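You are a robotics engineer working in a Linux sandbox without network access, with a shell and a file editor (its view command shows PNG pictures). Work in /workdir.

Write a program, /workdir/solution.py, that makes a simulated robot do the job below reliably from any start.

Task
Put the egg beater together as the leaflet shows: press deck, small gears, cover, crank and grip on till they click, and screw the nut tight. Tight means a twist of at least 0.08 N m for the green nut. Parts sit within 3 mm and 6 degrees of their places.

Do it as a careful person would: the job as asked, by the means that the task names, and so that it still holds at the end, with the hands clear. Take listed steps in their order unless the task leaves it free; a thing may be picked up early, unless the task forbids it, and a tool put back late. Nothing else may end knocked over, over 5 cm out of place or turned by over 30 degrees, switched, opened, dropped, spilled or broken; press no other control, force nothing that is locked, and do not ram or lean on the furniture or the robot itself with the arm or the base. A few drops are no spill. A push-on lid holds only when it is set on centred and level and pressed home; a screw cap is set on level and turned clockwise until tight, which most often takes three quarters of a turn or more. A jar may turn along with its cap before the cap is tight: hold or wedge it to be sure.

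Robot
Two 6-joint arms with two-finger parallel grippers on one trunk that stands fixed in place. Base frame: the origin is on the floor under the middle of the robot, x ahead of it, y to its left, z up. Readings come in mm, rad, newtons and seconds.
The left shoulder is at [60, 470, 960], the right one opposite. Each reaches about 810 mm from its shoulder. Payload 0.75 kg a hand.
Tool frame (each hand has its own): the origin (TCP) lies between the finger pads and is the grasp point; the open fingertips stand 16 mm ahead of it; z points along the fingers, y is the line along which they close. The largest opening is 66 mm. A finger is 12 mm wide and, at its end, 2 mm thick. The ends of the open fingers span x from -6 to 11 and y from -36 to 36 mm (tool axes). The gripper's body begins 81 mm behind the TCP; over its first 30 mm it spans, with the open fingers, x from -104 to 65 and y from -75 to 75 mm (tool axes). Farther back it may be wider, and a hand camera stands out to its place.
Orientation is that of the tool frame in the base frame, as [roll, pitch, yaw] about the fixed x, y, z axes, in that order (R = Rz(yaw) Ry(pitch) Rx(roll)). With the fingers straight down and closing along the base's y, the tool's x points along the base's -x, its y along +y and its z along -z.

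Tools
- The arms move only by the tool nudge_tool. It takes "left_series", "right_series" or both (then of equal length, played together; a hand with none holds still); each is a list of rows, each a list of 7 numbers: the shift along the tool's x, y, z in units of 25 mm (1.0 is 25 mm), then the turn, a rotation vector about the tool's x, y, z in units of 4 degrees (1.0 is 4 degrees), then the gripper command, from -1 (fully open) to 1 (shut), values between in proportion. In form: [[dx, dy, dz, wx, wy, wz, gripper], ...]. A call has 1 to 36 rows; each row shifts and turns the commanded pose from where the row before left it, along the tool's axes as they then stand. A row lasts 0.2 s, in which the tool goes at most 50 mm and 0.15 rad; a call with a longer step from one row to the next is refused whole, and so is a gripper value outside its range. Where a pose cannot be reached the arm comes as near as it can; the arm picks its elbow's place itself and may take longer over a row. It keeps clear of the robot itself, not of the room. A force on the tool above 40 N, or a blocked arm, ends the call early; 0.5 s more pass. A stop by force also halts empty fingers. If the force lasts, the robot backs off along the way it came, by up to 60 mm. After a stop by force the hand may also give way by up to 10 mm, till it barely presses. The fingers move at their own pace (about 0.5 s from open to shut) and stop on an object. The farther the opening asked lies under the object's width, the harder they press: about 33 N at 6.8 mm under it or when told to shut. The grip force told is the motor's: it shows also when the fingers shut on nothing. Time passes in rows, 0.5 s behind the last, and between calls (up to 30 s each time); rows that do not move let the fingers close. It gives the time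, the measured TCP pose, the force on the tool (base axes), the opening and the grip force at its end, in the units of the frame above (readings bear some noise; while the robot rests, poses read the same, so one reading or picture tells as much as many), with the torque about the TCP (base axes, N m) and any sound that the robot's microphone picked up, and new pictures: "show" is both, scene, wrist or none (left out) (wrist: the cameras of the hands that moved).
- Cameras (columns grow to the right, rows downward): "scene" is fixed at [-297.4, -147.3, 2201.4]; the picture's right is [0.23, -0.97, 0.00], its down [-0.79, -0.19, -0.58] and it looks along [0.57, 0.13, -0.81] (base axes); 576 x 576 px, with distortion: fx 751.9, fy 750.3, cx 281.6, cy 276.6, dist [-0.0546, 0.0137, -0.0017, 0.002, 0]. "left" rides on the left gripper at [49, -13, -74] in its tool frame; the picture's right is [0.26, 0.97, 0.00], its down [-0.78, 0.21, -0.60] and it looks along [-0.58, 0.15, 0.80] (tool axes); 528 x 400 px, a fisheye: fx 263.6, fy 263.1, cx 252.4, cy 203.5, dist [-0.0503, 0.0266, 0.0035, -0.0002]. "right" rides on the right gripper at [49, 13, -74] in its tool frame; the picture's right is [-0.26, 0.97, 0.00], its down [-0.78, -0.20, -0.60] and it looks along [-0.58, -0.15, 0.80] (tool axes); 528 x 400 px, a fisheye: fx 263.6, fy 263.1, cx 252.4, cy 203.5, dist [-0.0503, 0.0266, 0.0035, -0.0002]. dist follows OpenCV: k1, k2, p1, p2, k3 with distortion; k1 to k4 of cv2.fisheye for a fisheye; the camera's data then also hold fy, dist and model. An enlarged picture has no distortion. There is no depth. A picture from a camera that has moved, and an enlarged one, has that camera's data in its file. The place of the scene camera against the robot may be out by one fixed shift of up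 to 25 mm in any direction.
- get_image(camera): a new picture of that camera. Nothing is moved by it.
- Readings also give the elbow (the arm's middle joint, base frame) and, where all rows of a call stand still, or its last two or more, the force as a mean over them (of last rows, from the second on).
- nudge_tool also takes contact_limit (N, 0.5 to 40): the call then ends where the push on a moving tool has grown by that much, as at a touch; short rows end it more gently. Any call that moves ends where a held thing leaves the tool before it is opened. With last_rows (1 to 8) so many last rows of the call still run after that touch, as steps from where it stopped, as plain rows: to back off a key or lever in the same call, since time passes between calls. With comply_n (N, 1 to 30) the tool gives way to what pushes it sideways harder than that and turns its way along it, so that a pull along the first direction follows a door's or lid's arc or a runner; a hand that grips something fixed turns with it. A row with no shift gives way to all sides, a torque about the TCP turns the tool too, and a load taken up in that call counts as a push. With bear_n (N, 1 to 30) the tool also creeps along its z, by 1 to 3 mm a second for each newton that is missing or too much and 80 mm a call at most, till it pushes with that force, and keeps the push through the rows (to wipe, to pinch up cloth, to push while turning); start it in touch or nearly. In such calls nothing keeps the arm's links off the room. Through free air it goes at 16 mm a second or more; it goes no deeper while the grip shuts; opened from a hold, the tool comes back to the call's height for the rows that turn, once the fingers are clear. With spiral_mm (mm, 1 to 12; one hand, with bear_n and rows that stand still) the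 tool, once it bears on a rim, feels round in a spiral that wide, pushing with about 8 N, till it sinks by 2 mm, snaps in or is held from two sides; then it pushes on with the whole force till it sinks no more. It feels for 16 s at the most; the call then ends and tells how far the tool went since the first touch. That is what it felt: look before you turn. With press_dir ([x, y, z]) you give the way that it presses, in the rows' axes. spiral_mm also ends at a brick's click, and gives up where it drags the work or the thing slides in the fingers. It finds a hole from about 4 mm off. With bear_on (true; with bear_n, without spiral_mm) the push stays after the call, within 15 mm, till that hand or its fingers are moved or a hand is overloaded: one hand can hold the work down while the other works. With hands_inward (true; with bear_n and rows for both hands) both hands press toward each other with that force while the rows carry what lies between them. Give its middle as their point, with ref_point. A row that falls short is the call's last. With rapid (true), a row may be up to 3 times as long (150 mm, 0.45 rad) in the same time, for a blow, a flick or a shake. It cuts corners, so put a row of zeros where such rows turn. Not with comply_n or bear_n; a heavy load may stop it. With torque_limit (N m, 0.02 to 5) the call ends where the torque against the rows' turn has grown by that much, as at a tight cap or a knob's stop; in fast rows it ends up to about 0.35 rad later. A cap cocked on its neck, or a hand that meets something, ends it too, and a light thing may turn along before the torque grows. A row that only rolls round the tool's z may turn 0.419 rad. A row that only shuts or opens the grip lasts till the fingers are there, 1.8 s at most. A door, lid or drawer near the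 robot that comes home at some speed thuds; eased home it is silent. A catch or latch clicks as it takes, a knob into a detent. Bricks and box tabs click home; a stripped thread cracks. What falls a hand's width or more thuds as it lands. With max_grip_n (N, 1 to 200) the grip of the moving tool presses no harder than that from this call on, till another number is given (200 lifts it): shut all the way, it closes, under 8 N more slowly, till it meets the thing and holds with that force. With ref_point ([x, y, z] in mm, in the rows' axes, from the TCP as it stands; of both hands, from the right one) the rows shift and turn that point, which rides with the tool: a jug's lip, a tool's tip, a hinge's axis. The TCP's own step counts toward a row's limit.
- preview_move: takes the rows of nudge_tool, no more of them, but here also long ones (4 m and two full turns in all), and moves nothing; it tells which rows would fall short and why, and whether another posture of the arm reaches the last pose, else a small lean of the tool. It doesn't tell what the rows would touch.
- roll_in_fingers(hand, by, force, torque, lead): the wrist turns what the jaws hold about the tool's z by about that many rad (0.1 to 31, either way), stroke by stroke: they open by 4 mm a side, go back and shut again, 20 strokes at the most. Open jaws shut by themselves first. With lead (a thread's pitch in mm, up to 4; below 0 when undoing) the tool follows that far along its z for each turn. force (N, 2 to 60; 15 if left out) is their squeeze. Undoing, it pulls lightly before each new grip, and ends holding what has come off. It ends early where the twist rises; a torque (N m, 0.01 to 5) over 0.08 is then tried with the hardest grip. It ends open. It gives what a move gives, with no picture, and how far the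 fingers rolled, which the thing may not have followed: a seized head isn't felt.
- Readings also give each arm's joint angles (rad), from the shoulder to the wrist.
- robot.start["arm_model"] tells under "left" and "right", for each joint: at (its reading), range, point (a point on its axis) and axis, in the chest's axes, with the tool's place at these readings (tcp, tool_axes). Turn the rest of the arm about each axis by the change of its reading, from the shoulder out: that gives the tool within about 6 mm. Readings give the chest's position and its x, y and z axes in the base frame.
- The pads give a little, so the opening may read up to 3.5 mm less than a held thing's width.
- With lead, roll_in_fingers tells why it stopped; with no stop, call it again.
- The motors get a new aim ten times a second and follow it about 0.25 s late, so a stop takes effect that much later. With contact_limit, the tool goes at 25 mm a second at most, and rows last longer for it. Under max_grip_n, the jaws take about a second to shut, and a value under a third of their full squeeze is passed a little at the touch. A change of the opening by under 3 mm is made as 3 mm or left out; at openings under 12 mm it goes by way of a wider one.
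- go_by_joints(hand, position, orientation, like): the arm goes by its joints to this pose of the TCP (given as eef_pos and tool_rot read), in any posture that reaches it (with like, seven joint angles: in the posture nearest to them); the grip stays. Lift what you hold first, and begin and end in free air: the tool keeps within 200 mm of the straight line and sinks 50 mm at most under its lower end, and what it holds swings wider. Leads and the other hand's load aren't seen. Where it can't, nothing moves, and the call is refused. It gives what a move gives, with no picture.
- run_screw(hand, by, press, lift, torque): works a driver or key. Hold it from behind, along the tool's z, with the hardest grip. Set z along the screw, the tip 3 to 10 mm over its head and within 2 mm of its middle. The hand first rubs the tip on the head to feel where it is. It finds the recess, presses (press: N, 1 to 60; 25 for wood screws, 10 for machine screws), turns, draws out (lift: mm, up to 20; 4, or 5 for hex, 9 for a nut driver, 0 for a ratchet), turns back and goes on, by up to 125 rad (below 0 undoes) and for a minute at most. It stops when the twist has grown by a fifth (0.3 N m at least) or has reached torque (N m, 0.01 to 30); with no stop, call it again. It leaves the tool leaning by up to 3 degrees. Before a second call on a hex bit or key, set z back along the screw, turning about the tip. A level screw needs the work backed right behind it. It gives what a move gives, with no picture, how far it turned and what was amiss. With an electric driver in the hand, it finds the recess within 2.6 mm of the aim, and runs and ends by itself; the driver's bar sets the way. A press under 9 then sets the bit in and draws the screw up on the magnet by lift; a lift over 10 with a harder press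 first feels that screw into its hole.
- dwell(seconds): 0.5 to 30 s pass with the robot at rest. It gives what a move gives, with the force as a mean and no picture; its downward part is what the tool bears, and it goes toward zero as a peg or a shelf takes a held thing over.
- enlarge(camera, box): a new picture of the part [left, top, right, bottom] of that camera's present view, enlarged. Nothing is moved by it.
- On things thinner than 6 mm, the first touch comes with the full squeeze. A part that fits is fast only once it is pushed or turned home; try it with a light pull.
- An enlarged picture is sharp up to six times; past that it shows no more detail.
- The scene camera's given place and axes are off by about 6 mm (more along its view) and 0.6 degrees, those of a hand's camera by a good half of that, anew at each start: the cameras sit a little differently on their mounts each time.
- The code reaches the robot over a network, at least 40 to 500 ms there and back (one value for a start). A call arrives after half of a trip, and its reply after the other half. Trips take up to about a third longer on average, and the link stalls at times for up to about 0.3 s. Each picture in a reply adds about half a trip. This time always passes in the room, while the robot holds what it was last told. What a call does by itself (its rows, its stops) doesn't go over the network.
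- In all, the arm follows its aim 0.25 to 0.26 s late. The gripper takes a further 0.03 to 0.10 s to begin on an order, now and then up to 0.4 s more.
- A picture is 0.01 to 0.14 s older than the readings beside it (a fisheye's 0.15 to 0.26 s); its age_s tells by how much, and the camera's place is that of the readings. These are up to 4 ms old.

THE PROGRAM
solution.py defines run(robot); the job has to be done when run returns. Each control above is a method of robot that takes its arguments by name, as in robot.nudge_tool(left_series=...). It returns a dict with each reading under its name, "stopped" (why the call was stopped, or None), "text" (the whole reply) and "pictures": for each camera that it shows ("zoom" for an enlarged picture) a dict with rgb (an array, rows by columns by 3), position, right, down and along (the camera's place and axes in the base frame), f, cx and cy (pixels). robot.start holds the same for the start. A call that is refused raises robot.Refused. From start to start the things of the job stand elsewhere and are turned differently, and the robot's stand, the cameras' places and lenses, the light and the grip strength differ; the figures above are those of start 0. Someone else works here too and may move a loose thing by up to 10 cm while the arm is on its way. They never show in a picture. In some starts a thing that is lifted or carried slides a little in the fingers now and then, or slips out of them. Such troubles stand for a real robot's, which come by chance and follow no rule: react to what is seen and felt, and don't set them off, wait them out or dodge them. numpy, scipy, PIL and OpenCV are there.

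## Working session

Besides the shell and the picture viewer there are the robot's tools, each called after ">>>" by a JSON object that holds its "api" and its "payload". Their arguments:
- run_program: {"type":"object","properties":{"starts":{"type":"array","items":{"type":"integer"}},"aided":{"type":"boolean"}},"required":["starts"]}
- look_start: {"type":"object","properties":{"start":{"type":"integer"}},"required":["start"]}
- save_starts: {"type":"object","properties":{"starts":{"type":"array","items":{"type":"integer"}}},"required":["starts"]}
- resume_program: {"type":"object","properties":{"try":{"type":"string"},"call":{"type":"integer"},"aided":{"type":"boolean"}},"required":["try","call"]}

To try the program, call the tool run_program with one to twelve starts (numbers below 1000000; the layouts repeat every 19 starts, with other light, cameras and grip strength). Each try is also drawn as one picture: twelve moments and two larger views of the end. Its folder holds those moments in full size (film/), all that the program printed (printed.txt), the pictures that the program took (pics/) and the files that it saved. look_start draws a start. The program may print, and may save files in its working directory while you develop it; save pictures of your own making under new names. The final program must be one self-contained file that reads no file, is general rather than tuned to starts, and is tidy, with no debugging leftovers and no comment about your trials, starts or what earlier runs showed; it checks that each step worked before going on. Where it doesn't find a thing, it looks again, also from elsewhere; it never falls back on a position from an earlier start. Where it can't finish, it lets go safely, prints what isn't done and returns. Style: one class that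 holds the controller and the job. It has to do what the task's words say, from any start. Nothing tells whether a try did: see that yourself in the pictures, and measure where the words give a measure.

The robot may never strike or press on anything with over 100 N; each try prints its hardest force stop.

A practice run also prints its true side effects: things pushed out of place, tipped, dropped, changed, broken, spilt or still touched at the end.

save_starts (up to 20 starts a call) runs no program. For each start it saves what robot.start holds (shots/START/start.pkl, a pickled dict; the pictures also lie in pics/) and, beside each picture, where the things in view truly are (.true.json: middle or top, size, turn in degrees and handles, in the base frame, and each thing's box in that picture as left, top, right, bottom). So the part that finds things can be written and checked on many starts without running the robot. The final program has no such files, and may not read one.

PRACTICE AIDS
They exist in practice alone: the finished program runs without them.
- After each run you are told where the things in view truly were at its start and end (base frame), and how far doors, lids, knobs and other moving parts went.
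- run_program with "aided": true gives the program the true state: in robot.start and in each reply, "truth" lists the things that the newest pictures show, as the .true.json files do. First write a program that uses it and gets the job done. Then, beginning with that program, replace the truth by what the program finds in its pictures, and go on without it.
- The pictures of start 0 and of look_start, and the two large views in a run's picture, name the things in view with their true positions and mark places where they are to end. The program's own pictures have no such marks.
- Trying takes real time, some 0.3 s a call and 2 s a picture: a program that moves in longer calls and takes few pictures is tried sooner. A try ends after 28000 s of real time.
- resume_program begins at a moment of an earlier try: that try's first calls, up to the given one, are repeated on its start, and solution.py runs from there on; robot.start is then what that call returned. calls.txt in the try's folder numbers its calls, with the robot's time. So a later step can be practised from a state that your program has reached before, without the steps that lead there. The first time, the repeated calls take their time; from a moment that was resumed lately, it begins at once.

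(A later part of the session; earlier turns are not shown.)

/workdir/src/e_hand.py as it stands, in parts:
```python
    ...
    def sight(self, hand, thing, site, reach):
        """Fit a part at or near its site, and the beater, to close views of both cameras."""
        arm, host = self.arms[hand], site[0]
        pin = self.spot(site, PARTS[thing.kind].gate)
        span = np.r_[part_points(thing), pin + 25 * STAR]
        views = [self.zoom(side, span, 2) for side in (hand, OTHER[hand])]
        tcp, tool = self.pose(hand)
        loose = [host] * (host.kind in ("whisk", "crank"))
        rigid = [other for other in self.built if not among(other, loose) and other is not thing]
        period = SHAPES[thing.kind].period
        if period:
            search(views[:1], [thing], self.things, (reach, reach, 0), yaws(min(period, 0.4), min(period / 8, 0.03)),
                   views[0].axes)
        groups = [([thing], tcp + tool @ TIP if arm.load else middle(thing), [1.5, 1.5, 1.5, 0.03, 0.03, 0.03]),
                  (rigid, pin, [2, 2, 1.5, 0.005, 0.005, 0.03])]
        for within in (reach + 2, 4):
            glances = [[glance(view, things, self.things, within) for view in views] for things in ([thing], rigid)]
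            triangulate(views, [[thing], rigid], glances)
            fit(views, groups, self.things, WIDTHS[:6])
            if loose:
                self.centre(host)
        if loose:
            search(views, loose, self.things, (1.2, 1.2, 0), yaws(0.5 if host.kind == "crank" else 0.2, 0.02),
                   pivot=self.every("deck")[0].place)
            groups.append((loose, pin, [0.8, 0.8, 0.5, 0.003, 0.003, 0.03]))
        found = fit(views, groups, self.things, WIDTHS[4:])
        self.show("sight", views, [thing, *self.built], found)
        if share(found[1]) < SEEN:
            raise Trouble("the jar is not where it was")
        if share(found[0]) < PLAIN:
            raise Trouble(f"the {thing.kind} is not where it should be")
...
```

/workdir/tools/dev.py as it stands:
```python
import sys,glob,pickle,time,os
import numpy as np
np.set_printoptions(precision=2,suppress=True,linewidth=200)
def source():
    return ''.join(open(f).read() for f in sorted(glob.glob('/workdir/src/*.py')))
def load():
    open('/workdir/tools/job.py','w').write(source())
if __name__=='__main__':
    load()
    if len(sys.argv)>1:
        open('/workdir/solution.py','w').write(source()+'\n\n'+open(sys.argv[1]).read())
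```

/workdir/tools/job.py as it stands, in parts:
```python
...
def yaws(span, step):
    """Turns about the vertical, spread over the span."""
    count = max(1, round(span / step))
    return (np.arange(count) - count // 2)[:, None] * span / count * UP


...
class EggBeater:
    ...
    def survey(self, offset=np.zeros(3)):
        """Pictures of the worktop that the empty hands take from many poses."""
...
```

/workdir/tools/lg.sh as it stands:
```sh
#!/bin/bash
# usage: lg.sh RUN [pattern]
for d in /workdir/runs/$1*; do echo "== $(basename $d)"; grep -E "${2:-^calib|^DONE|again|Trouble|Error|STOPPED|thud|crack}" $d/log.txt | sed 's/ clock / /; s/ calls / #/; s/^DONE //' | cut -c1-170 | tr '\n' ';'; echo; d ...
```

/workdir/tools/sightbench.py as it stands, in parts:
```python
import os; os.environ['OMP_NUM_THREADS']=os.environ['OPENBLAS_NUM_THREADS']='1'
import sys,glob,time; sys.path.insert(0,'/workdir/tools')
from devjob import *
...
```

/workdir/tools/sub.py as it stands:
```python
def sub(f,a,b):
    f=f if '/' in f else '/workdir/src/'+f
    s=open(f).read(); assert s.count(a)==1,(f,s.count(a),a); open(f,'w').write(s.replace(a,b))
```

```bash
cd /workdir; python3 - <<'E'
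import sys; sys.path.insert(0,'/workdir/tools')
from sub import sub
sub('e_hand.py','''loose = [host] * (host.kind in ("whisk", "crank"))''','''loose = [host] * (host.kind == "crank" or host.kind == "whisk" and arm.load is not None)''')
sub('e_hand.py','''yaws(0.5 if host.kind == "crank" else 0.2, 0.02)''','''yaws(0.5 if host.kind == "crank" else 0.1, 0.02)''')
E
python3 tools/dev.py; timeout 200 python3 tools/sightbench.py '020_*/s*_sight_gear.pkl' 3 2 | tail -7
```

```text
020_start3/s036_gear dev 0.0 0.0 8.8 0.0 ok 1111 best-ref -4.3 3.3 1.7
020_start3/s037_gear dev 0.0 0.0 0.0 0.0 ok 1111 best-ref -2.3 1.7 0.6
020_start5/s032_gear dev 0.2 0.0 0.1 2.6 ok 1111 best-ref -0.4 1.7 1.9
020_start5/s033_gear dev 0.0 0.0 0.0 0.1 ok 1111 best-ref -0.8 3.8 1.5
020_start5/s034_gear dev 0.3 0.1 0.2 0.0 ok 1111 best-ref -0.4 1.9 0.8
020_start5/s035_gear dev 0.0 0.0 0.0 0.0 ok 1111 best-ref -0.4 2.0 0.7
3 bad of 64 time each 3.27
```

>>> {"api": "run_program", "payload": {"starts": [1,6,9,12,15,0], "aided": true}}

```text
start 1: the program ran to its end; ended at 904 s after 640 calls; force stops 0; side effects: eb grip is still touched; picture: runs/021_start1/film.png
truly, at the start (base frame, mm): beating jar middle [499.0, 7.0, 946.0], turned -94.0 degrees; beater whisk middle [329.0, 232.0, 968.0], turned -81.0 degrees; beater whisk middle [340.0, 157.0, 968.0], turned -81.0 degrees; drive gear middle [481.0, -218.0, 923.0], turned 5.0 degrees; gear deck middle [492.0, 188.0, 936.0], turned 41.0 degrees; small gear middle [405.0, -141.0, 909.0], turned -25.0 degrees; small gear middle [475.0, -124.0, 909.0], turned -30.0 degrees; gear cover middle [373.0, -286.0, 916.0], turned 122.0 degrees; crank arm middle [340.0, 70.0, 913.0], turned 157.0 degrees; crank grip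 middle [483.0, -290.0, 910.0], turned -86.0 degrees; green nut middle [379.0, -30.0, 908.0], turned -87.0 degrees; whisk rack middle [334.0, 195.0, 914.0], turned -81.0 degrees; oven mode dial middle [269.0, -30.0, 796.0], turned to 0.0 degrees (shut 0.0, open 270.0); leaflet middle [554.0, 480.0, 1033.0], turned -22.0 degrees; oven temperature dial middle [269.0, -370.0, 796.0], turned to 0.0 degrees (shut 0.0, open 260.0)
truly, at the end (base frame, mm): beating jar middle [499.0, 7.0, 946.0], turned -94.0 degrees; beater whisk middle [501.0, 37.0, 963.0], turned -85.0 degrees; beater whisk middle [497.0, -23.0, 963.0], turned -98.0 degrees; drive gear middle [499.0, 7.0, 1021.0], turned 20.0 degrees; gear deck middle [499.0, 7.0, 1020.0], turned 86.0 degrees; small gear middle [501.0, 37.0, 1007.0], turned -41.0 degrees; small gear middle [497.0, -23.0, 1007.0], turned -17.0 degrees; gear cover middle [499.0, 7.0, 1015.0], turned 153.0 degrees; crank arm middle [489.0, -15.0, 1045.0], turned -112.0 degrees; crank grip middle [478.0, -42.0, 1054.0], turned -114.0 degrees; green nut middle [499.0, 7.0, 1059.0], turned -81.0 degrees; whisk rack middle [337.0, 193.0, 914.0], turned -81.0 degrees; front middle burner cap middle [725.0, -150.0, 924.0], turned -90.0 degrees; front middle burner crown middle [725.0, -150.0, 915.0], turned -90.0 degrees; oven mode dial middle [269.0, -30.0, 796.0], turned to 0.0 degrees (shut 0.0, open 270.0); front left burner cap middle [725.0, 140.0, 924.0], turned -90.0 degrees
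truly, parts that move: oven mode dial turns from 0 (shut) to 270 (open) degrees: 0 at the start, 0 to 0 on the way, 0 at the end; oven temperature dial turns from 0 (shut) to 260 (open) degrees: 0 at the start, 0 to 0 on the way, 0 at the end; back left burner knob turns from 0 (shut) to 180 (open) degrees: 0 at the start, 0 to 0 on the way, 0 at the end; front left burner knob turns from 0 (shut) to 180 (open) degrees: 0 at the start, 0 to 0 on the way, 0 at the end

start 6: the program ran to its end; ended at 836 s after 573 calls; force stops 1, the hardest at 41 N; side effects: eb deck is still touched; eb cover is still touched; picture: runs/021_start6/film.png
truly, at the start (base frame, mm): beating jar middle [433.0, -22.0, 946.0], turned -80.0 degrees; beater whisk middle [293.0, 206.0, 968.0], turned -101.0 degrees; beater whisk middle [279.0, 131.0, 968.0], turned -101.0 degrees; drive gear middle [312.0, -49.0, 923.0], turned 161.0 degrees; gear deck middle [418.0, 185.0, 936.0], turned 93.0 degrees; small gear middle [485.0, -215.0, 909.0], turned 35.0 degrees; small gear middle [398.0, -418.0, 909.0], turned -161.0 degrees; gear cover middle [375.0, -197.0, 916.0], turned 68.0 degrees; crank arm middle [280.0, 57.0, 913.0], turned 2.0 degrees; crank grip middle [274.0, -181.0, 910.0], turned -177.0 degrees; green nut middle [359.0, -313.0, 908.0], turned 57.0 degrees; leaflet middle [490.0, 476.0, 1033.0], turned -23.0 degrees; oven mode dial middle [219.0, -30.0, 796.0], turned to 0.0 degrees (shut 0.0, open 270.0); whisk rack middle [286.0, 169.0, 914.0], turned -101.0 degrees; oven temperature dial middle [219.0, -370.0, 796.0], turned to 0.0 degrees (shut 0.0, open 260.0); front middle burner cap middle [675.0, -150.0, 924.0], turned -90.0 degrees
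truly, at the end (base frame, mm): beating jar middle [434.0, -23.0, 946.0], turned -82.0 degrees; beater whisk middle [430.0, 7.0, 963.0], turned -93.0 degrees; beater whisk middle [437.0, -53.0, 963.0], turned -119.0 degrees; drive gear middle [434.0, -23.0, 1021.0], turned 142.0 degrees; gear deck middle [434.0, -23.0, 1020.0], turned 96.0 degrees; gear cover middle [434.0, -23.0, 1015.0], turned 77.0 degrees; crank arm middle [435.0, 0.0, 1046.0], turned 87.0 degrees; crank grip middle [437.0, 30.0, 1056.0], turned -152.0 degrees; green nut middle [434.0, -23.0, 1059.0], turned 67.0 degrees; whisk rack middle [285.0, 168.0, 914.0], turned -101.0 degrees; front left burner cap middle [675.0, 140.0, 924.0], turned -90.0 degrees; front left burner crown middle [675.0, 140.0, 915.0], turned -90.0 degrees; oven mode dial middle [219.0, -30.0, 796.0], turned to 0.0 degrees (shut 0.0, open 270.0); front middle burner cap middle [675.0, -150.0, 924.0], turned -90.0 degrees; front middle burner crown middle [675.0, -150.0, 915.0], turned -90.0 degrees; oven temperature dial middle [219.0, -370.0, 796.0], turned to 0.0 degrees (shut 0.0, open 260.0)
truly, parts that move: oven mode dial turns from 0 (shut) to 270 (open) degrees: 0 at the start, 0 to 0 on the way, 0 at the end; oven temperature dial turns from 0 (shut) to 260 (open) degrees: 0 at the start, 0 to 0 on the way, 0 at the end; back left burner knob turns from 0 (shut) to 180 (open) degrees: 0 at the start, 0 to 0 on the way, 0 at the end; front left burner knob turns from 0 (shut) to 180 (open) degrees: 0 at the start, 0 to 0 on the way, 0 at the end

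start 9: the program ran to its end; ended at 1052 s after 606 calls; force stops 0; side effects: eb cover is still touched; picture: runs/021_start9/film.png
truly, at the start (base frame, mm): beating jar middle [415.0, -58.0, 946.0], turned 100.0 degrees; beater whisk middle [306.0, 262.0, 968.0], turned -100.0 degrees; beater whisk middle [293.0, 187.0, 968.0], turned -100.0 degrees; drive gear middle [262.0, -230.0, 923.0], turned 89.0 degrees; gear deck middle [446.0, 209.0, 936.0], turned -20.0 degrees; small gear middle [454.0, -422.0, 909.0], turned -131.0 degrees; small gear middle [290.0, -122.0, 909.0], turned 76.0 degrees; gear cover middle [377.0, -231.0, 916.0], turned 89.0 degrees; crank arm middle [316.0, 70.0, 913.0], turned 166.0 degrees; crank grip middle [413.0, -320.0, 910.0], turned -7.0 degrees; green nut middle [481.0, -205.0, 908.0], turned -171.0 degrees; whisk rack middle [300.0, 225.0, 914.0], turned -100.0 degrees; oven mode dial middle [219.0, -30.0, 796.0], turned to 0.0 degrees (shut 0.0, open 270.0); leaflet middle [490.0, 473.0, 1033.0], turned -20.0 degrees; oven temperature dial middle [219.0, -370.0, 796.0], turned to 0.0 degrees (shut 0.0, open 260.0)
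truly, at the end (base frame, mm): beating jar middle [417.0, -64.0, 946.0], turned 98.0 degrees; beater whisk middle [413.0, -34.0, 963.0], turned -124.0 degrees; drive gear middle [417.0, -63.0, 1021.0], turned 59.0 degrees; gear deck middle [417.0, -64.0, 1020.0], turned -82.0 degrees; small gear middle [421.0, -93.0, 1007.0], turned -112.0 degrees; gear cover middle [417.0, -64.0, 1015.0], turned 90.0 degrees; crank arm middle [425.0, -42.0, 1046.0], turned 69.0 degrees; crank grip middle [435.0, -15.0, 1056.0], turned 174.0 degrees; green nut middle [417.0, -64.0, 1059.0], turned 179.0 degrees; whisk rack middle [299.0, 225.0, 914.0], turned -102.0 degrees; oven mode dial middle [219.0, -30.0, 796.0], turned to 0.0 degrees (shut 0.0, open 270.0); front left burner cap middle [675.0, 140.0, 924.0], turned -90.0 degrees; front middle burner cap middle [675.0, -150.0, 924.0], turned -90.0 degrees; front left burner crown middle [675.0, 140.0, 915.0], turned -90.0 degrees; front middle burner crown middle [675.0, -150.0, 915.0], turned -90.0 degrees; oven temperature dial middle [219.0, -370.0, 796.0], turned to 0.0 degrees (shut 0.0, open 260.0)
truly, parts that move: oven mode dial turns from 0 (shut) to 270 (open) degrees: 0 at the start, 0 to 0 on the way, 0 at the end; oven temperature dial turns from 0 (shut) to 260 (open) degrees: 0 at the start, 0 to 0 on the way, 0 at the end; back left burner knob turns from 0 (shut) to 180 (open) degrees: 0 at the start, 0 to 0 on the way, 0 at the end; front left burner knob turns from 0 (shut) to 180 (open) degrees: 0 at the start, 0 to 0 on the way, 0 at the end; oven door turns from 0 (shut) to 88 (open) degrees: -0 at the start, -0 to -0 on the way, -0 at the end

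start 12: the program ran to its end; ended at 1534 s after 901 calls; force stops 0; side effects: none; picture: runs/021_start12/film.png
truly, at the start (base frame, mm): beating jar middle [386.0, -6.0, 946.0], turned -116.0 degrees; beater whisk middle [275.0, 255.0, 968.0], turned -87.0 degrees; beater whisk middle [279.0, 179.0, 968.0], turned -87.0 degrees; drive gear middle [273.0, -316.0, 923.0], turned 58.0 degrees; gear deck middle [424.0, 194.0, 936.0], turned 6.0 degrees; small gear middle [310.0, -198.0, 909.0], turned 113.0 degrees; small gear middle [390.0, -277.0, 909.0], turned 13.0 degrees; gear cover middle [461.0, -180.0, 916.0], turned 84.0 degrees; crank arm middle [239.0, -60.0, 913.0], turned 111.0 degrees; crank grip middle [510.0, -353.0, 910.0], turned -20.0 degrees; green nut middle [397.0, -337.0, 908.0], turned 3.0 degrees; whisk rack middle [277.0, 217.0, 914.0], turned -87.0 degrees; oven mode dial middle [219.0, -30.0, 796.0], turned to 0.0 degrees (shut 0.0, open 270.0); oven temperature dial middle [219.0, -370.0, 796.0], turned to 0.0 degrees (shut 0.0, open 260.0)
truly, at the end (base frame, mm): beating jar middle [368.0, -12.0, 946.0], turned -35.0 degrees; beater whisk middle [393.0, -29.0, 963.0], turned -24.0 degrees; beater whisk middle [343.0, 5.0, 963.0], turned -12.0 degrees; gear deck middle [368.0, -12.0, 1020.0], turned 144.0 degrees; gear cover middle [368.0, -12.0, 1015.0], turned 165.0 degrees; crank arm middle [345.0, -14.0, 1046.0], turned -176.0 degrees; crank grip middle [316.0, -16.0, 1056.0], turned -62.0 degrees; green nut middle [368.0, -12.0, 1053.0], turned 108.0 degrees; whisk rack middle [278.0, 217.0, 914.0], turned -87.0 degrees; oven temperature dial middle [219.0, -370.0, 796.0], turned to 0.0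 degrees (shut 0.0, open 260.0); oven mode dial middle [219.0, -30.0, 796.0], turned to 0.0 degrees (shut 0.0, open 270.0); front left burner cap middle [675.0, 140.0, 924.0], turned -90.0 degrees; front left burner crown middle [675.0, 140.0, 915.0], turned -90.0 degrees; front middle burner cap middle [675.0, -150.0, 924.0], turned -90.0 degrees; front middle burner crown middle [675.0, -150.0, 915.0], turned -90.0 degrees
truly, parts that move: oven mode dial turns from 0 (shut) to 270 (open) degrees: 0 at the start, 0 to 0 on the way, 0 at the end; oven temperature dial turns from 0 (shut) to 260 (open) degrees: 0 at the start, 0 to 0 on the way, 0 at the end; back left burner knob turns from 0 (shut) to 180 (open) degrees: 0 at the start, 0 to 0 on the way, 0 at the end; front left burner knob turns from 0 (shut) to 180 (open) degrees: 0 at the start, 0 to 0 on the way, 0 at the end; oven door turns from 0 (shut) to 88 (open) degrees: -0 at the start, -0 to -0 on the way, -0 at the end

start 15: the program ran to its end; ended at 1303 s after 771 calls; force stops 0; side effects: none; picture: runs/021_start15/film.png
truly, at the start (base frame, mm): beating jar middle [520.0, 54.0, 946.0], turned 97.0 degrees; beater whisk middle [363.0, 307.0, 968.0], turned -105.0 degrees; beater whisk middle [343.0, 233.0, 968.0], turned -105.0 degrees; drive gear middle [407.0, 51.0, 923.0], turned 25.0 degrees; gear deck middle [500.0, 241.0, 936.0], turned -92.0 degrees; small gear middle [445.0, -262.0, 909.0], turned -165.0 degrees; small gear middle [489.0, -204.0, 909.0], turned -53.0 degrees; gear cover middle [382.0, -113.0, 916.0], turned 178.0 degrees; crank arm middle [389.0, 140.0, 913.0], turned -108.0 degrees; crank grip middle [565.0, -270.0, 910.0],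 turned -11.0 degrees; green nut middle [393.0, -265.0, 908.0], turned -40.0 degrees; whisk rack middle [353.0, 270.0, 914.0], turned -105.0 degrees; oven mode dial middle [269.0, 20.0, 796.0], turned to 0.0 degrees (shut 0.0, open 270.0); oven temperature dial middle [269.0, -320.0, 796.0], turned to 0.0 degrees (shut 0.0, open 260.0)
truly, at the end (base frame, mm): beating jar middle [520.0, 55.0, 946.0], turned 97.0 degrees; beater whisk middle [516.0, 84.0, 963.0], turned -106.0 degrees; drive gear middle [520.0, 54.0, 1021.0], turned 47.0 degrees; gear deck middle [520.0, 55.0, 1020.0], turned -81.0 degrees; gear cover middle [520.0, 55.0, 1015.0], turned -163.0 degrees; crank arm middle [511.0, 33.0, 1046.0], turned -112.0 degrees; crank grip middle [565.0, -270.0, 910.0], turned -11.0 degrees; green nut middle [393.0, -265.0, 908.0], turned -40.0 degrees; whisk rack middle [352.0, 271.0, 914.0], turned -105.0 degrees; oven temperature dial middle [269.0, -320.0, 796.0], turned to 0.0 degrees (shut 0.0, open 260.0); leaflet middle [542.0, 524.0, 1033.0], turned -22.0 degrees
truly, parts that move: oven mode dial turns from 0 (shut) to 270 (open) degrees: 0 at the start, 0 to 0 on the way, 0 at the end; oven temperature dial turns from 0 (shut) to 260 (open) degrees: 0 at the start, 0 to 0 on the way, 0 at the end; back left burner knob turns from 0 (shut) to 180 (open) degrees: 0 at the start, 0 to 0 on the way, 0 at the end; front left burner knob turns from 0 (shut) to 180 (open) degrees: 0 at the start, 0 to 0 on the way, 0 at the end; oven door turns from 0 (shut) to 88 (open) degrees: -0 at the start, -0 to -0 on the way, -0 at the end

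start 0: the program ran to its end; ended at 780 s after 493 calls; force stops 0; side effects: none; picture: runs/021_start0/film.png
truly, at the start (base frame, mm): beating jar middle [547.0, 24.0, 946.0], turned 88.0 degrees; beater whisk middle [410.0, 231.0, 968.0], turned -108.0 degrees; beater whisk middle [387.0, 159.0, 968.0], turned -108.0 degrees; drive gear middle [561.0, -337.0, 923.0], turned -117.0 degrees; gear deck middle [546.0, 201.0, 936.0], turned -73.0 degrees; small gear middle [403.0, -264.0, 909.0], turned 11.0 degrees; small gear middle [468.0, -128.0, 909.0], turned -37.0 degrees; gear cover middle [568.0, -190.0, 916.0], turned -111.0 degrees; crank arm middle [406.0, 19.0, 913.0], turned -123.0 degrees; crank grip middle [499.0, -287.0, 910.0], turned -55.0 degrees; green nut middle [393.0, -164.0, 908.0], turned -50.0 degrees; whisk rack middle [398.0, 195.0, 914.0], turned -108.0 degrees; oven mode dial middle [319.0, -30.0, 796.0], turned to 0.0 degrees (shut 0.0, open 270.0); leaflet middle [592.0, 474.0, 1033.0], turned -22.0 degrees; oven temperature dial middle [319.0, -370.0, 796.0], turned to 0.0 degrees (shut 0.0, open 260.0)
truly, at the end (base frame, mm): beating jar middle [547.0, 24.0, 946.0], turned 88.0 degrees; beater whisk middle [548.0, 54.0, 963.0], turned -118.0 degrees; beater whisk middle [546.0, -6.0, 963.0], turned -116.0 degrees; drive gear middle [561.0, -337.0, 923.0], turned -117.0 degrees; gear deck middle [547.0, 24.0, 1020.0], turned -92.0 degrees; small gear middle [403.0, -264.0, 909.0], turned 11.0 degrees; small gear middle [468.0, -128.0, 909.0], turned -37.0 degrees; gear cover middle [568.0, -190.0, 916.0], turned -111.0 degrees; crank arm middle [406.0, 19.0, 913.0], turned -123.0 degrees;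 crank grip middle [499.0, -287.0, 910.0], turned -55.0 degrees; green nut middle [393.0, -164.0, 908.0], turned -50.0 degrees; whisk rack middle [398.0, 195.0, 914.0], turned -107.0 degrees; oven temperature dial middle [319.0, -370.0, 796.0], turned to 0.0 degrees (shut 0.0, open 260.0); leaflet middle [592.0, 474.0, 1033.0], turned -22.0 degrees
truly, parts that move: oven mode dial turns from 0 (shut) to 270 (open) degrees: 0 at the start, 0 to 0 on the way, 0 at the end; oven temperature dial turns from 0 (shut) to 260 (open) degrees: 0 at the start, 0 to 0 on the way, 0 at the end; back left burner knob turns from 0 (shut) to 180 (open) degrees: 0 at the start, 0 to 0 on the way, 0 at the end
```

```bash
cd /workdir; tools/lg.sh 021; for s in 1 6 9; do echo == $s; sed -n '/^TWIST/,$p' runs/021_start$s/log.txt | grep -v "^  File\|^    [a-z_.]*(\|\^\^\|~~" | cut -c1-170 | tail -22; done
```

```text
== 021_start0
calibrated on 4077 patches that agree to 0.49 mm;whisk 157.4 #88;whisk 212.3 #127;deck 291.0 #184;the right hand cannot reach [ 555. -332.  958.]; looking again;the right hand cannot reach [ 555. -332.  958.]; looking again;the right hand cannot reach [ 556. -332.  958.]; looking again;the right hand cannot reach [ 555. -332.  958.]; looking again;the right hand cannot reach [ 556. -332.  958.]; looking again;the right hand cannot reach [ 556. -332.  958.]; looking again;    raise Trouble(f"the {hand} hand cannot reach {np.round(place)}");job.Trouble: the right hand cannot reach [ 556. -332.  958.];    if s.ntrouble>5: raise RuntimeError('too many troubles');RuntimeError: too many troubles;
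== 021_start1
calibrated on 4161 patches that agree to 0.56 mm;whisk 142.2 #92;whisk 197.7 #139;   STOPPED 149 stopped in row 4 (left hand): the held thing left the tool; the commanded pose is now the measured one;the deck is not in the left hand; looking again;deck 366.1 #263;drive 436.7 #326;gear 511.7 #371;gear 573.4 #418;cover 641.0 #472;crank 716.5 #527;grip 824.4 #594;nut 886.4 #635;    raise Trouble(f"the {hand} hand fell short");job.Trouble: the right hand fell short;
== 021_start12
calibrated on 3784 patches that agree to 0.40 mm;whisk 155.1 #94;whisk 209.1 #138;deck 278.0 #192;drive 353.0 #251;gear 422.6 #292;gear 490.4 #335;   STOPPED 345 stopped in row 4 (right hand): the held thing left the tool; the commanded pose is now the measured one;the cover is not in the right hand; looking again;cover 673.4 #461;crank 740.2 #508;grip 813.4 #555;nut 877.5 #598;   STOPPED 815 stopped in row 4 (right hand): the held thing left the tool; the commanded pose is now the measured one;    raise Trouble(f"the {hand} hand fell short");job.Trouble: the left hand fell short;
== 021_start15
calibrated on 4973 patches that agree to 0.52 mm;whisk 167.2 #94;whisk 221.7 #133;deck 287.8 #176;drive 365.2 #232;gear 487.3 #300;gear 566.2 #354;cover 649.4 #410;crank 726.3 #462;the grip cannot be reached; looking again;the grip cannot be reached; looking again;the grip cannot be reached; looking again;the grip cannot be reached; looking again;the grip cannot be reached; looking again;the grip cannot be reached; looking again;    raise Trouble(f"the {thing.kind} cannot be reached");job.Trouble: the grip cannot be reached;    if s.ntrouble>5: raise RuntimeError('too many troubles');RuntimeError: too many troubles;
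== 021_start6
calibrated on 4345 patches that agree to 0.43 mm;whisk 144.9 #90;whisk 195.1 #128;deck 256.6 #177;drive 330.6 #238;gear 393.4 #280;gear 458.4 #323;cover 530.0 #382;crank 602.0 #431;no clear way for the right hand to [ 422.   19. 1090.]; looking again;grip 745.2 #512;nut 798.3 #547;   STOPPED 572 stopped in row 1 (left hand): the force on the tool passed its limit at 41 N (the readings are from after the stop); the commanded pose is now the measured;    raise Trouble(f"no clear way for the {hand} hand to {np.round(place)}");job.Trouble: no clear way for the right hand to [ 426.  -24. 1092.];
== 021_start9
calibrated on 4225 patches that agree to 0.37 mm;whisk 178.2 #94;whisk 247.6 #139;deck 324.4 #186;drive 405.8 #239;the gear is not where it was; looking again;gear 619.0 #354;gear 695.2 #398;cover 774.5 #449;crank 853.3 #494;grip 946.9 #546;nut 1018.2 #588;    raise Trouble("the cover is not where it was");job.Trouble: the cover is not where it was;
== 1
TWIST left [[ 55.  -6.   0.]
 [ 55. -91.   0.]] prop 56
Traceback (most recent call last):
job.Trouble: the right hand fell short
== 6
TWIST right [[ 45. 110.   0.]
 [ 45. -10.   0.]] prop -73
  sink561 1.6 1.5 16.4 r -0.1 -0.2 0.6 P0 F -7 17 16
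  sink562 1.6 1.5 16.3 r -0.5 -0.4 0.4 P0 F 2 10 23
  sink563 0.7 2.9 13.4 r 0.1 -0.0 0.1 P2 F -2 8 18
  sink564 -0.7 2.3 0.6 r 0.8 0.8 -0.2 P0 F -3 12 14
  sink565 -0.6 2.0 0.3 r 0.0 0.3 -0.1 P0 F -3 15 22
  sink566 -0.6 2.1 0.2 r -0.2 0.3 -0.1 P2 F -4 12 24
  sink567 -0.6 2.2 0.1 r -0.2 0.6 0.1 P3 F -3 10 25
  sink568 -0.9 2.3 -0.2 r -0.1 0.6 0.1 P4 F -3 10 31
  sink569 -0.9 2.1 -0.2 r 0.1 0.0 -0.2 P6 F -1 10 29
  sink570 -0.9 2.1 -0.2 r 0.1 -0.1 -0.2 P8 F -4 12 30
  sink571 -0.8 1.9 -0.2 r 0.2 -0.1 -0.1 P10 F -6 14 32
   STOPPED 572 stopped in row 1 (left hand): the force on the tool passed its limit at 41 N (the readings are from after the stop); the commanded pose is now the measured
   TRUE jar [434.0, -23.0, 946.0] [900.0, 992.0] -82.0
   TRUE nut [434.0, -23.0, 1059.0] [1051.0, 1067.0] 67.0
Traceback (most recent call last):
job.Trouble: no clear way for the right hand to [ 426.  -24. 1092.]
== 9
TWIST right [[ 45. 109.   0.]
 [ 45.  -1.   0.]] prop -67
  sink602 1.5 0.0 18.4 r -0.6 -0.2 0.2 P0 F -5 17 14
  sink603 1.7 0.4 17.7 r -0.3 0.4 0.5 P2 F -1 9 18
  sink604 1.8 0.2 17.3 r -0.3 0.3 0.5 P2 F -0 8 18
  sink605 1.8 0.7 16.7 r -0.1 0.2 0.4 P3 F -2 11 20
  sink606 1.8 0.8 16.7 r -0.1 0.2 0.4 P3 F -1 10 19
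Traceback (most recent call last):
job.Trouble: the cover is not where it was
```

```bash
cd /workdir; sed -n '/^TWIST/,$p' runs/021_start12/log.txt | grep -v "gauge_nut\|sink" | cut -c1-170 | awk '/^STROKE/{n++} n<3 || n>21 || /^STROKE/'
```

```text
TWIST right [[ 45. 114.   0.]
 [ 45.  -6.   0.]] prop -66
   TRUE jar [385.0, -9.0, 946.0] [900.0, 992.0] -114.0
   TRUE nut [385.0, -9.0, 1059.0] [1051.0, 1067.0] 43.0
STROKE 0 [623] t 922 height 6.86 yaw 12.0 TRUE went None total 0 [1051.0, 1067.0] 43.0 jar [385.0, -9.0, 946.0] -114.0 crank 101.0
    f9 8.6 w 24.9 Tz -0.02 F 7 12 1 e -2.6 1.1 -0.0
    f9 8.5 w 24.9 Tz 0.22 F -4 -8 1 e -2.5 4.1 -0.7
STROKE 1 [634] t 947 height 6.89 yaw 9.8 TRUE went 122.0 total 122.0 [1050.0, 1067.0] -79.0 jar [385.0, -9.0, 946.0] -114.0 crank 101.0
    f9 8.0 w 24.9 Tz 0.02 F 4 7 2 e -1.4 0.1 -0.2
    f9 8.3 w 24.9 Tz 0.18 F -4 -9 0 e -2.1 1.6 -0.7
STROKE 2 [643] t 970 height 6.88 yaw 9.2 TRUE went 121.0 total 243.0 [1050.0, 1066.0] 159.0 jar [385.0, -10.0, 946.0] -115.0 crank 100.0
STROKE 3 [651] t 992 height 6.48 yaw 7.9 TRUE went 121.0 total 364.0 [1050.0, 1066.0] 38.0 jar [384.0, -10.0, 946.0] -115.0 crank 100.0
STROKE 4 [661] t 1016 height 6.10 yaw 9.7 TRUE went 118.0 total 482.0 [1049.0, 1066.0] -80.0 jar [384.0, -11.0, 946.0] -115.0 crank 100.0
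STROKE 5 [669] t 1038 height 6.09 yaw 9.1 TRUE went 119.0 total 601.0 [1049.0, 1065.0] 160.0 jar [384.0, -11.0, 946.0] -116.0 crank 100.0
STROKE 6 [676] t 1059 height 5.65 yaw 9.2 TRUE went 120.0 total 721.0 [1049.0, 1065.0] 40.0 jar [384.0, -11.0, 946.0] -116.0 crank 100.0
STROKE 7 [683] t 1080 height 5.24 yaw 9.9 TRUE went 120.0 total 841.0 [1048.0, 1065.0] -80.0 jar [384.0, -11.0, 946.0] -116.0 crank 100.0
STROKE 8 [694] t 1106 height 4.87 yaw 10.8 TRUE went 120.0 total 961.0 [1048.0, 1064.0] 160.0 jar [384.0, -12.0, 946.0] -116.0 crank 100.0
STROKE 9 [702] t 1128 height 4.51 yaw 11.2 TRUE went 120.0 total 1081.0 [1048.0, 1064.0] 40.0 jar [384.0, -12.0, 946.0] -116.0 crank 100.0
STROKE 10 [710] t 1150 height 4.17 yaw 10.7 TRUE went 122.0 total 1203.0 [1047.0, 1064.0] -82.0 jar [384.0, -12.0, 946.0] -116.0 crank 99.0
STROKE 11 [718] t 1172 height 4.08 yaw 10.5 TRUE went 118.0 total 1321.0 [1047.0, 1063.0] 160.0 jar [384.0, -12.0, 946.0] -116.0 crank 99.0
STROKE 12 [727] t 1195 height 3.67 yaw 11.5 TRUE went 121.0 total 1442.0 [1047.0, 1063.0] 39.0 jar [384.0, -13.0, 946.0] -116.0 crank 99.0
STROKE 13 [735] t 1217 height 3.29 yaw 10.9 TRUE went 119.0 total 1561.0 [1046.0, 1063.0] -80.0 jar [384.0, -13.0, 946.0] -116.0 crank 99.0
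STROKE 14 [744] t 1240 height 2.91 yaw 11.6 TRUE went 119.0 total 1680.0 [1046.0, 1062.0] 160.0 jar [383.0, -13.0, 946.0] -117.0 crank 99.0
STROKE 15 [753] t 1264 height 2.55 yaw 11.9 TRUE went 119.0 total 1799.0 [1046.0, 1062.0] 41.0 jar [383.0, -13.0, 946.0] -117.0 crank 99.0
STROKE 16 [762] t 1287 height 2.57 yaw 12.2 TRUE went 121.0 total 1920.0 [1045.0, 1062.0] -80.0 jar [384.0, -14.0, 946.0] -117.0 crank 99.0
STROKE 17 [770] t 1309 height 1.69 yaw 11.5 TRUE went 119.0 total 2039.0 [1045.0, 1061.0] 160.0 jar [383.0, -15.0, 946.0] -118.0 crank 98.0
STROKE 18 [781] t 1335 height 1.60 yaw 12.6 TRUE went 118.0 total 2157.0 [1045.0, 1061.0] 42.0 jar [383.0, -16.0, 946.0] -118.0 crank 98.0
STROKE 19 [789] t 1358 height 1.16 yaw -7.4 TRUE went 17.0 total 2174.0 [1045.0, 1061.0] 25.0 jar [383.0, -16.0, 946.0] -118.0 crank 97.0
STROKE 20 [806] t 1385 height 1.07 yaw -3.4 TRUE went 1.0 total 2175.0 [1045.0, 1061.0] 28.0 jar [388.0, -17.0, 946.0] -114.0 crank 100.0
STROKE 21 [821] t 1411 height 1.10 yaw -7.1 TRUE went 0.0 total 2175.0 [1045.0, 1061.0] 28.0 jar [388.0, -17.0, 946.0] -114.0 crank 100.0
    f16 16.6 w 25.1 Tz 0.41 F 7 5 3 e -1.0 -2.6 -0.4 nut 23.0 jar -120.0 hand 90
    f16 15.7 w 24.9 Tz 0.11 F 5 4 2 e -3.4 -4.8 -0.6 nut 20.0 jar -123.0 hand 66
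    f16 15.5 w 24.9 Tz 0.33 F -4 -5 -0 e -8.7 -0.8 -1.0 nut 2.0 jar -140.0 hand 42
    f16 15.3 w 24.9 Tz 0.28 F -3 -9 1 e -8.6 1.0 -1.5 nut 2.0 jar -140.0 hand 18
    f16 16.8 w 25.3 Tz 0.39 F -4 -11 0 e -7.9 2.4 -1.8 nut 2.0 jar -141.0 hand -7
STROKE 22 [841] t 1440 height 1.26 yaw -4.5 TRUE went -1.0 total 2174.0 [1045.0, 1061.0] 2.0 jar [381.0, -17.0, 946.0] -141.0 crank 73.0
    f22 18.7 w 24.8 Tz 0.46 F 6 5 2 e -2.6 -0.7 -0.2 nut -12.0 jar -155.0 hand 91
    f22 18.6 w 24.8 Tz 0.38 F 6 3 2 e -5.0 -1.6 -0.3 nut -35.0 jar -178.0 hand 67
    f22 19.1 w 24.8 Tz 0.39 F -3 -6 0 e -6.8 1.3 -0.3 nut -58.0 jar 160.0 hand 43
    f22 19.4 w 24.9 Tz 0.26 F -3 -7 -0 e -6.7 3.1 -0.9 nut -58.0 jar 160.0 hand 19
    f22 18.5 w 24.8 Tz 0.55 F -3 -7 0 e -7.8 6.7 -0.9 nut -76.0 jar 142.0 hand -4
STROKE 23 [857] t 1465 height 1.74 yaw 9.5 TRUE went 1.0 total 2175.0 [1045.0, 1061.0] -76.0 jar [375.0, -13.0, 946.0] 142.0 crank -4.0
    f33 28.8 w 24.6 Tz 0.52 F 7 6 3 e -1.3 -1.8 -0.6 nut -99.0 jar 118.0 hand 90
    f33 28.9 w 24.6 Tz 0.41 F 4 5 2 e -3.6 -2.3 -0.6 nut -123.0 jar 95.0 hand 66
    f33 29.0 w 24.6 Tz 0.48 F -3 -6 1 e -5.3 -0.5 -0.6 nut -145.0 jar 72.0 hand 42
    f33 29.4 w 24.8 Tz 0.53 F -4 -7 -0 e -5.7 1.1 -0.7 nut -165.0 jar 52.0 hand 18
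    f33 29.2 w 24.6 Tz 0.58 F -2 -9 0 e -4.3 2.2 -1.2 nut -165.0 jar 52.0 hand -6
STROKE 24 [877] t 1494 height 1.83 yaw -13.2 TRUE went -1.0 total 2174.0 [1045.0, 1061.0] -165.0 jar [371.0, -13.0, 946.0] 52.0 crank -88.0
    f33 28.9 w 24.8 Tz 0.51 F 6 4 3 e -0.4 -0.4 0.2 nut 173.0 jar 31.0 hand 90
    f33 29.2 w 24.9 Tz 0.45 F 4 4 2 e -1.5 0.3 0.2 nut 151.0 jar 9.0 hand 66
    f33 29.0 w 24.6 Tz 0.32 F -4 -8 0 e -1.6 1.6 0.0 nut 149.0 jar 6.0 hand 43
    f33 29.2 w 24.6 Tz 0.51 F -4 -6 0 e -2.1 3.4 -0.0 nut 130.0 jar -13.0 hand 19
    f33 28.6 w 24.8 Tz 0.61 F -3 -9 -0 e -2.5 4.9 -0.3 nut 108.0 jar -35.0 hand -4
STROKE 25 [896] t 1521 height 1.74 yaw -11.3 TRUE went 0.0 total 2174.0 [1045.0, 1061.0] 108.0 jar [368.0, -12.0, 946.0] -35.0 crank -176.0
Traceback (most recent call last):
  File "solution.py", line 47, in run
    nut_exp(j)
    ~~~~~~~^^^
  File "solution.py", line 41, in nut_exp
    j.move(h,*j.raised(h,*j.pose(h),j.pose(h)[0][2]+25)); j.park(h); j.relax(o); j.park(o)
                                                                                 ~~~~~~^^^
  File "/workdir/tools/job.py", line 923, in park
    self.follow(hand, path)
    ~~~~~~~~~~~^^^^^^^^^^^^
  File "/workdir/tools/job.py", line 766, in follow
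    raise Trouble(f"the {hand} hand fell short")
job.Trouble: the left hand fell short
```

```bash
cd /workdir
for d in runs/021_*; do echo $d $(date -r $d/log.txt +%T) $(date -r $(ls $d/survey*.pkl | head -1) +%T); done; du -sh runs; df -h /workdir | tail -1; sed -n '/^STROKE 18/,/^STROKE 21/p' runs/021_start12/log.txt | cut -c1-150; grep -B8 -A8 "STOPPED 149" runs/021_start1/log.txt | cut -c1-160;  grep -B4 -A1 "STOPPED 345" runs/021_start12/log.txt | cut -c1-160; grep "PLAN\|locate_cover" runs/021_start12/log.txt | sed -n 7,12p; grep "PLAN deck\|locate_deck" runs/021_start1/log.txt
```

```text
runs/021_start0 10:47:07 10:34:23
runs/021_start1 10:53:24 10:33:59
runs/021_start12 11:19:34 10:34:47
runs/021_start15 11:00:06 10:34:31
runs/021_start6 10:53:17 10:34:44
runs/021_start9 10:56:33 10:34:33
5.1G	runs
/dev/vda        252G  6.6G   75G   9% /
STROKE 18 [781] t 1335 height 1.60 yaw 12.6 TRUE went 118.0 total 2157.0 [1045.0, 1061.0] 42.0 jar [383.0, -16.0, 946.0] -118.0 crank 98.0
    f9 9.4 w 25.5 Tz 0.13 F 2 4 1 e -3.2 -2.0 -0.0
    f9 9.5 w 25.5 Tz 0.30 F -4 -9 -0 e -4.9 3.0 -0.8
[788] s083_gauge_nut 386.7 -22.6 1045.1 tilt 0.9 -0.7 yaw 52.6 found 316/501 433/782
STROKE 19 [789] t 1358 height 1.16 yaw -7.4 TRUE went 17.0 total 2174.0 [1045.0, 1061.0] 25.0 jar [383.0, -16.0, 946.0] -118.0 crank 97.0
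    f9 9.0 w 25.3 Tz 0.25 F 8 6 2 e -0.3 -1.9 0.0 nut 24.0 jar -119.0 hand 90
    f9 8.7 w 25.1 Tz 0.22 F 4 4 2 e -2.6 -3.6 -0.1 nut 24.0 jar -119.0 hand 66
    f9 8.2 w 24.9 Tz 0.06 F -6 -9 0 e -6.3 -3.2 0.0 nut 24.0 jar -119.0 hand 42
    f9 8.4 w 23.7 Tz 0.21 F -4 -10 -1 e -9.1 -0.9 -1.0 nut 24.0 jar -118.0 hand 18
    f9 7.1 w 20.4 Tz 0.36 F -6 -12 0 e -13.2 3.7 -1.0 nut 25.0 jar -118.0 hand -6
[805] s084_gauge_nut 391.2 -23.1 1045.2 tilt 1.1 -0.6 yaw 56.6 found 288/500 406/763
STROKE 20 [806] t 1385 height 1.07 yaw -3.4 TRUE went 1.0 total 2175.0 [1045.0, 1061.0] 28.0 jar [388.0, -17.0, 946.0] -114.0 crank 100.0
    f12 11.5 w 25.3 Tz 0.32 F 5 3 3 e -0.6 -4.7 0.2 nut 28.0 jar -114.0 hand 90
    f12 9.8 w 23.4 Tz 0.09 F 2 3 2 e -5.6 -8.6 0.7 nut 28.0 jar -114.0 hand 66
   STOPPED 815 stopped in row 4 (right hand): the held thing left the tool; the commanded pose is now the measured one
    the right hand was stopped: stopped in row 4 (right hand): the held thing left the tool; the commanded pose is now the measured one at 61
[820] s085_gauge_nut 391.2 -23.4 1045.2 tilt 0.9 -0.5 yaw 52.9 found 283/500 441/810
STROKE 21 [821] t 1411 height 1.10 yaw -7.1 TRUE went 0.0 total 2175.0 [1045.0, 1061.0] 28.0 jar [388.0, -17.0, 946.0] -114.0 crank 100.0
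home? [-1.   0.2  0.2]
DONE whisk clock 197.7 calls 139
   TRUE whisk [502.0, 36.0, 963.0] [909.0, 1017.0] -85.0
   TRUE whisk [497.0, -23.0, 963.0] [909.0, 1017.0] -99.0
   TRUE jar [499.0, 7.0, 946.0] [900.0, 992.0] -94.0
PLAN deck left [ 50. -80.   0.] 40 -1.0
[143] s023_locate_deck 503.5 182.7 899.8 tilt 0.0 0.0 yaw 40.1 found 481/551
took the deck: 9.0 wide
   STOPPED 149 stopped in row 4 (left hand): the held thing left the tool; the commanded pose is now the measured one
the deck is not in the left hand; looking again
TROUBLE at call 149 clock 217.7
[214] s024_pin_jar 510.7 -0.3 900.3 tilt -0.4 0.6 yaw 84.0 found 359/620 273/630 276/486 216/419 132/327 139/265
[214] s025_pin_jar 510.6 -0.4 900.4 tilt -0.4 0.6 yaw 84.7 found 350/626 282/630 292/486 227/421 131/335 142/265
[214] s026_pin_deck 500.5 178.3 899.9 tilt 0.0 0.0 yaw 0.0 found 216/245 183/210 172/206 164/192 149/201 149/190
[214] s027_pin_cover 379.6 -289.6 900.2 tilt 0.0 0.0 yaw 0.1 found 167/178 118/135 144/177
[214] s028_pin_rack 349.3 189.7 899.7 tilt 0.0 0.0 yaw -81.5 found 69/69 60/60 59/63 43/44 57/58 50/50 44/46
[214] s029_pin_crank 372.4 56.7 899.9 tilt 0.0 0.0 yaw 156.3 found 57/62 71/82 62/80 67/72 53/65 56/72 48/65
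   TRUE jar [386.0, -6.0, 946.0] [900.0, 992.0] -116.0
PLAN cover right [45. 50.  0.] 64.4 -0.6
[339] s039_locate_cover 461.4 -185.2 899.6 tilt 0.0 0.0 yaw -1.2 found 375/436
took the cover: 30.9 wide
   STOPPED 345 stopped in row 4 (right hand): the held thing left the tool; the commanded pose is now the measured one
the cover is not in the right hand; looking again
PLAN cover right [45. 50.  0.] 64.4 -0.6
[339] s039_locate_cover 461.4 -185.2 899.6 tilt 0.0 0.0 yaw -1.2 found 375/436
PLAN cover right [45. 50.  0.] 64.4 -0.6
[415] s048_locate_cover 462.7 -186.9 899.6 tilt 0.0 0.0 yaw -1.7 found 369/436
PLAN crank left [ 45. -50.   0.] 33 -2.2
PLAN grip right [ 45.   0. 180.] 28 -3.3
PLAN deck left [ 50. -80.   0.] 40 -1.0
[143] s023_locate_deck 503.5 182.7 899.8 tilt 0.0 0.0 yaw 40.1 found 481/551
PLAN deck left [ 50. -80.   0.] 40 -1.0
[218] s037_locate_deck 499.7 179.0 900.2 tilt 0.0 0.0 yaw 40.5 found 464/541
```

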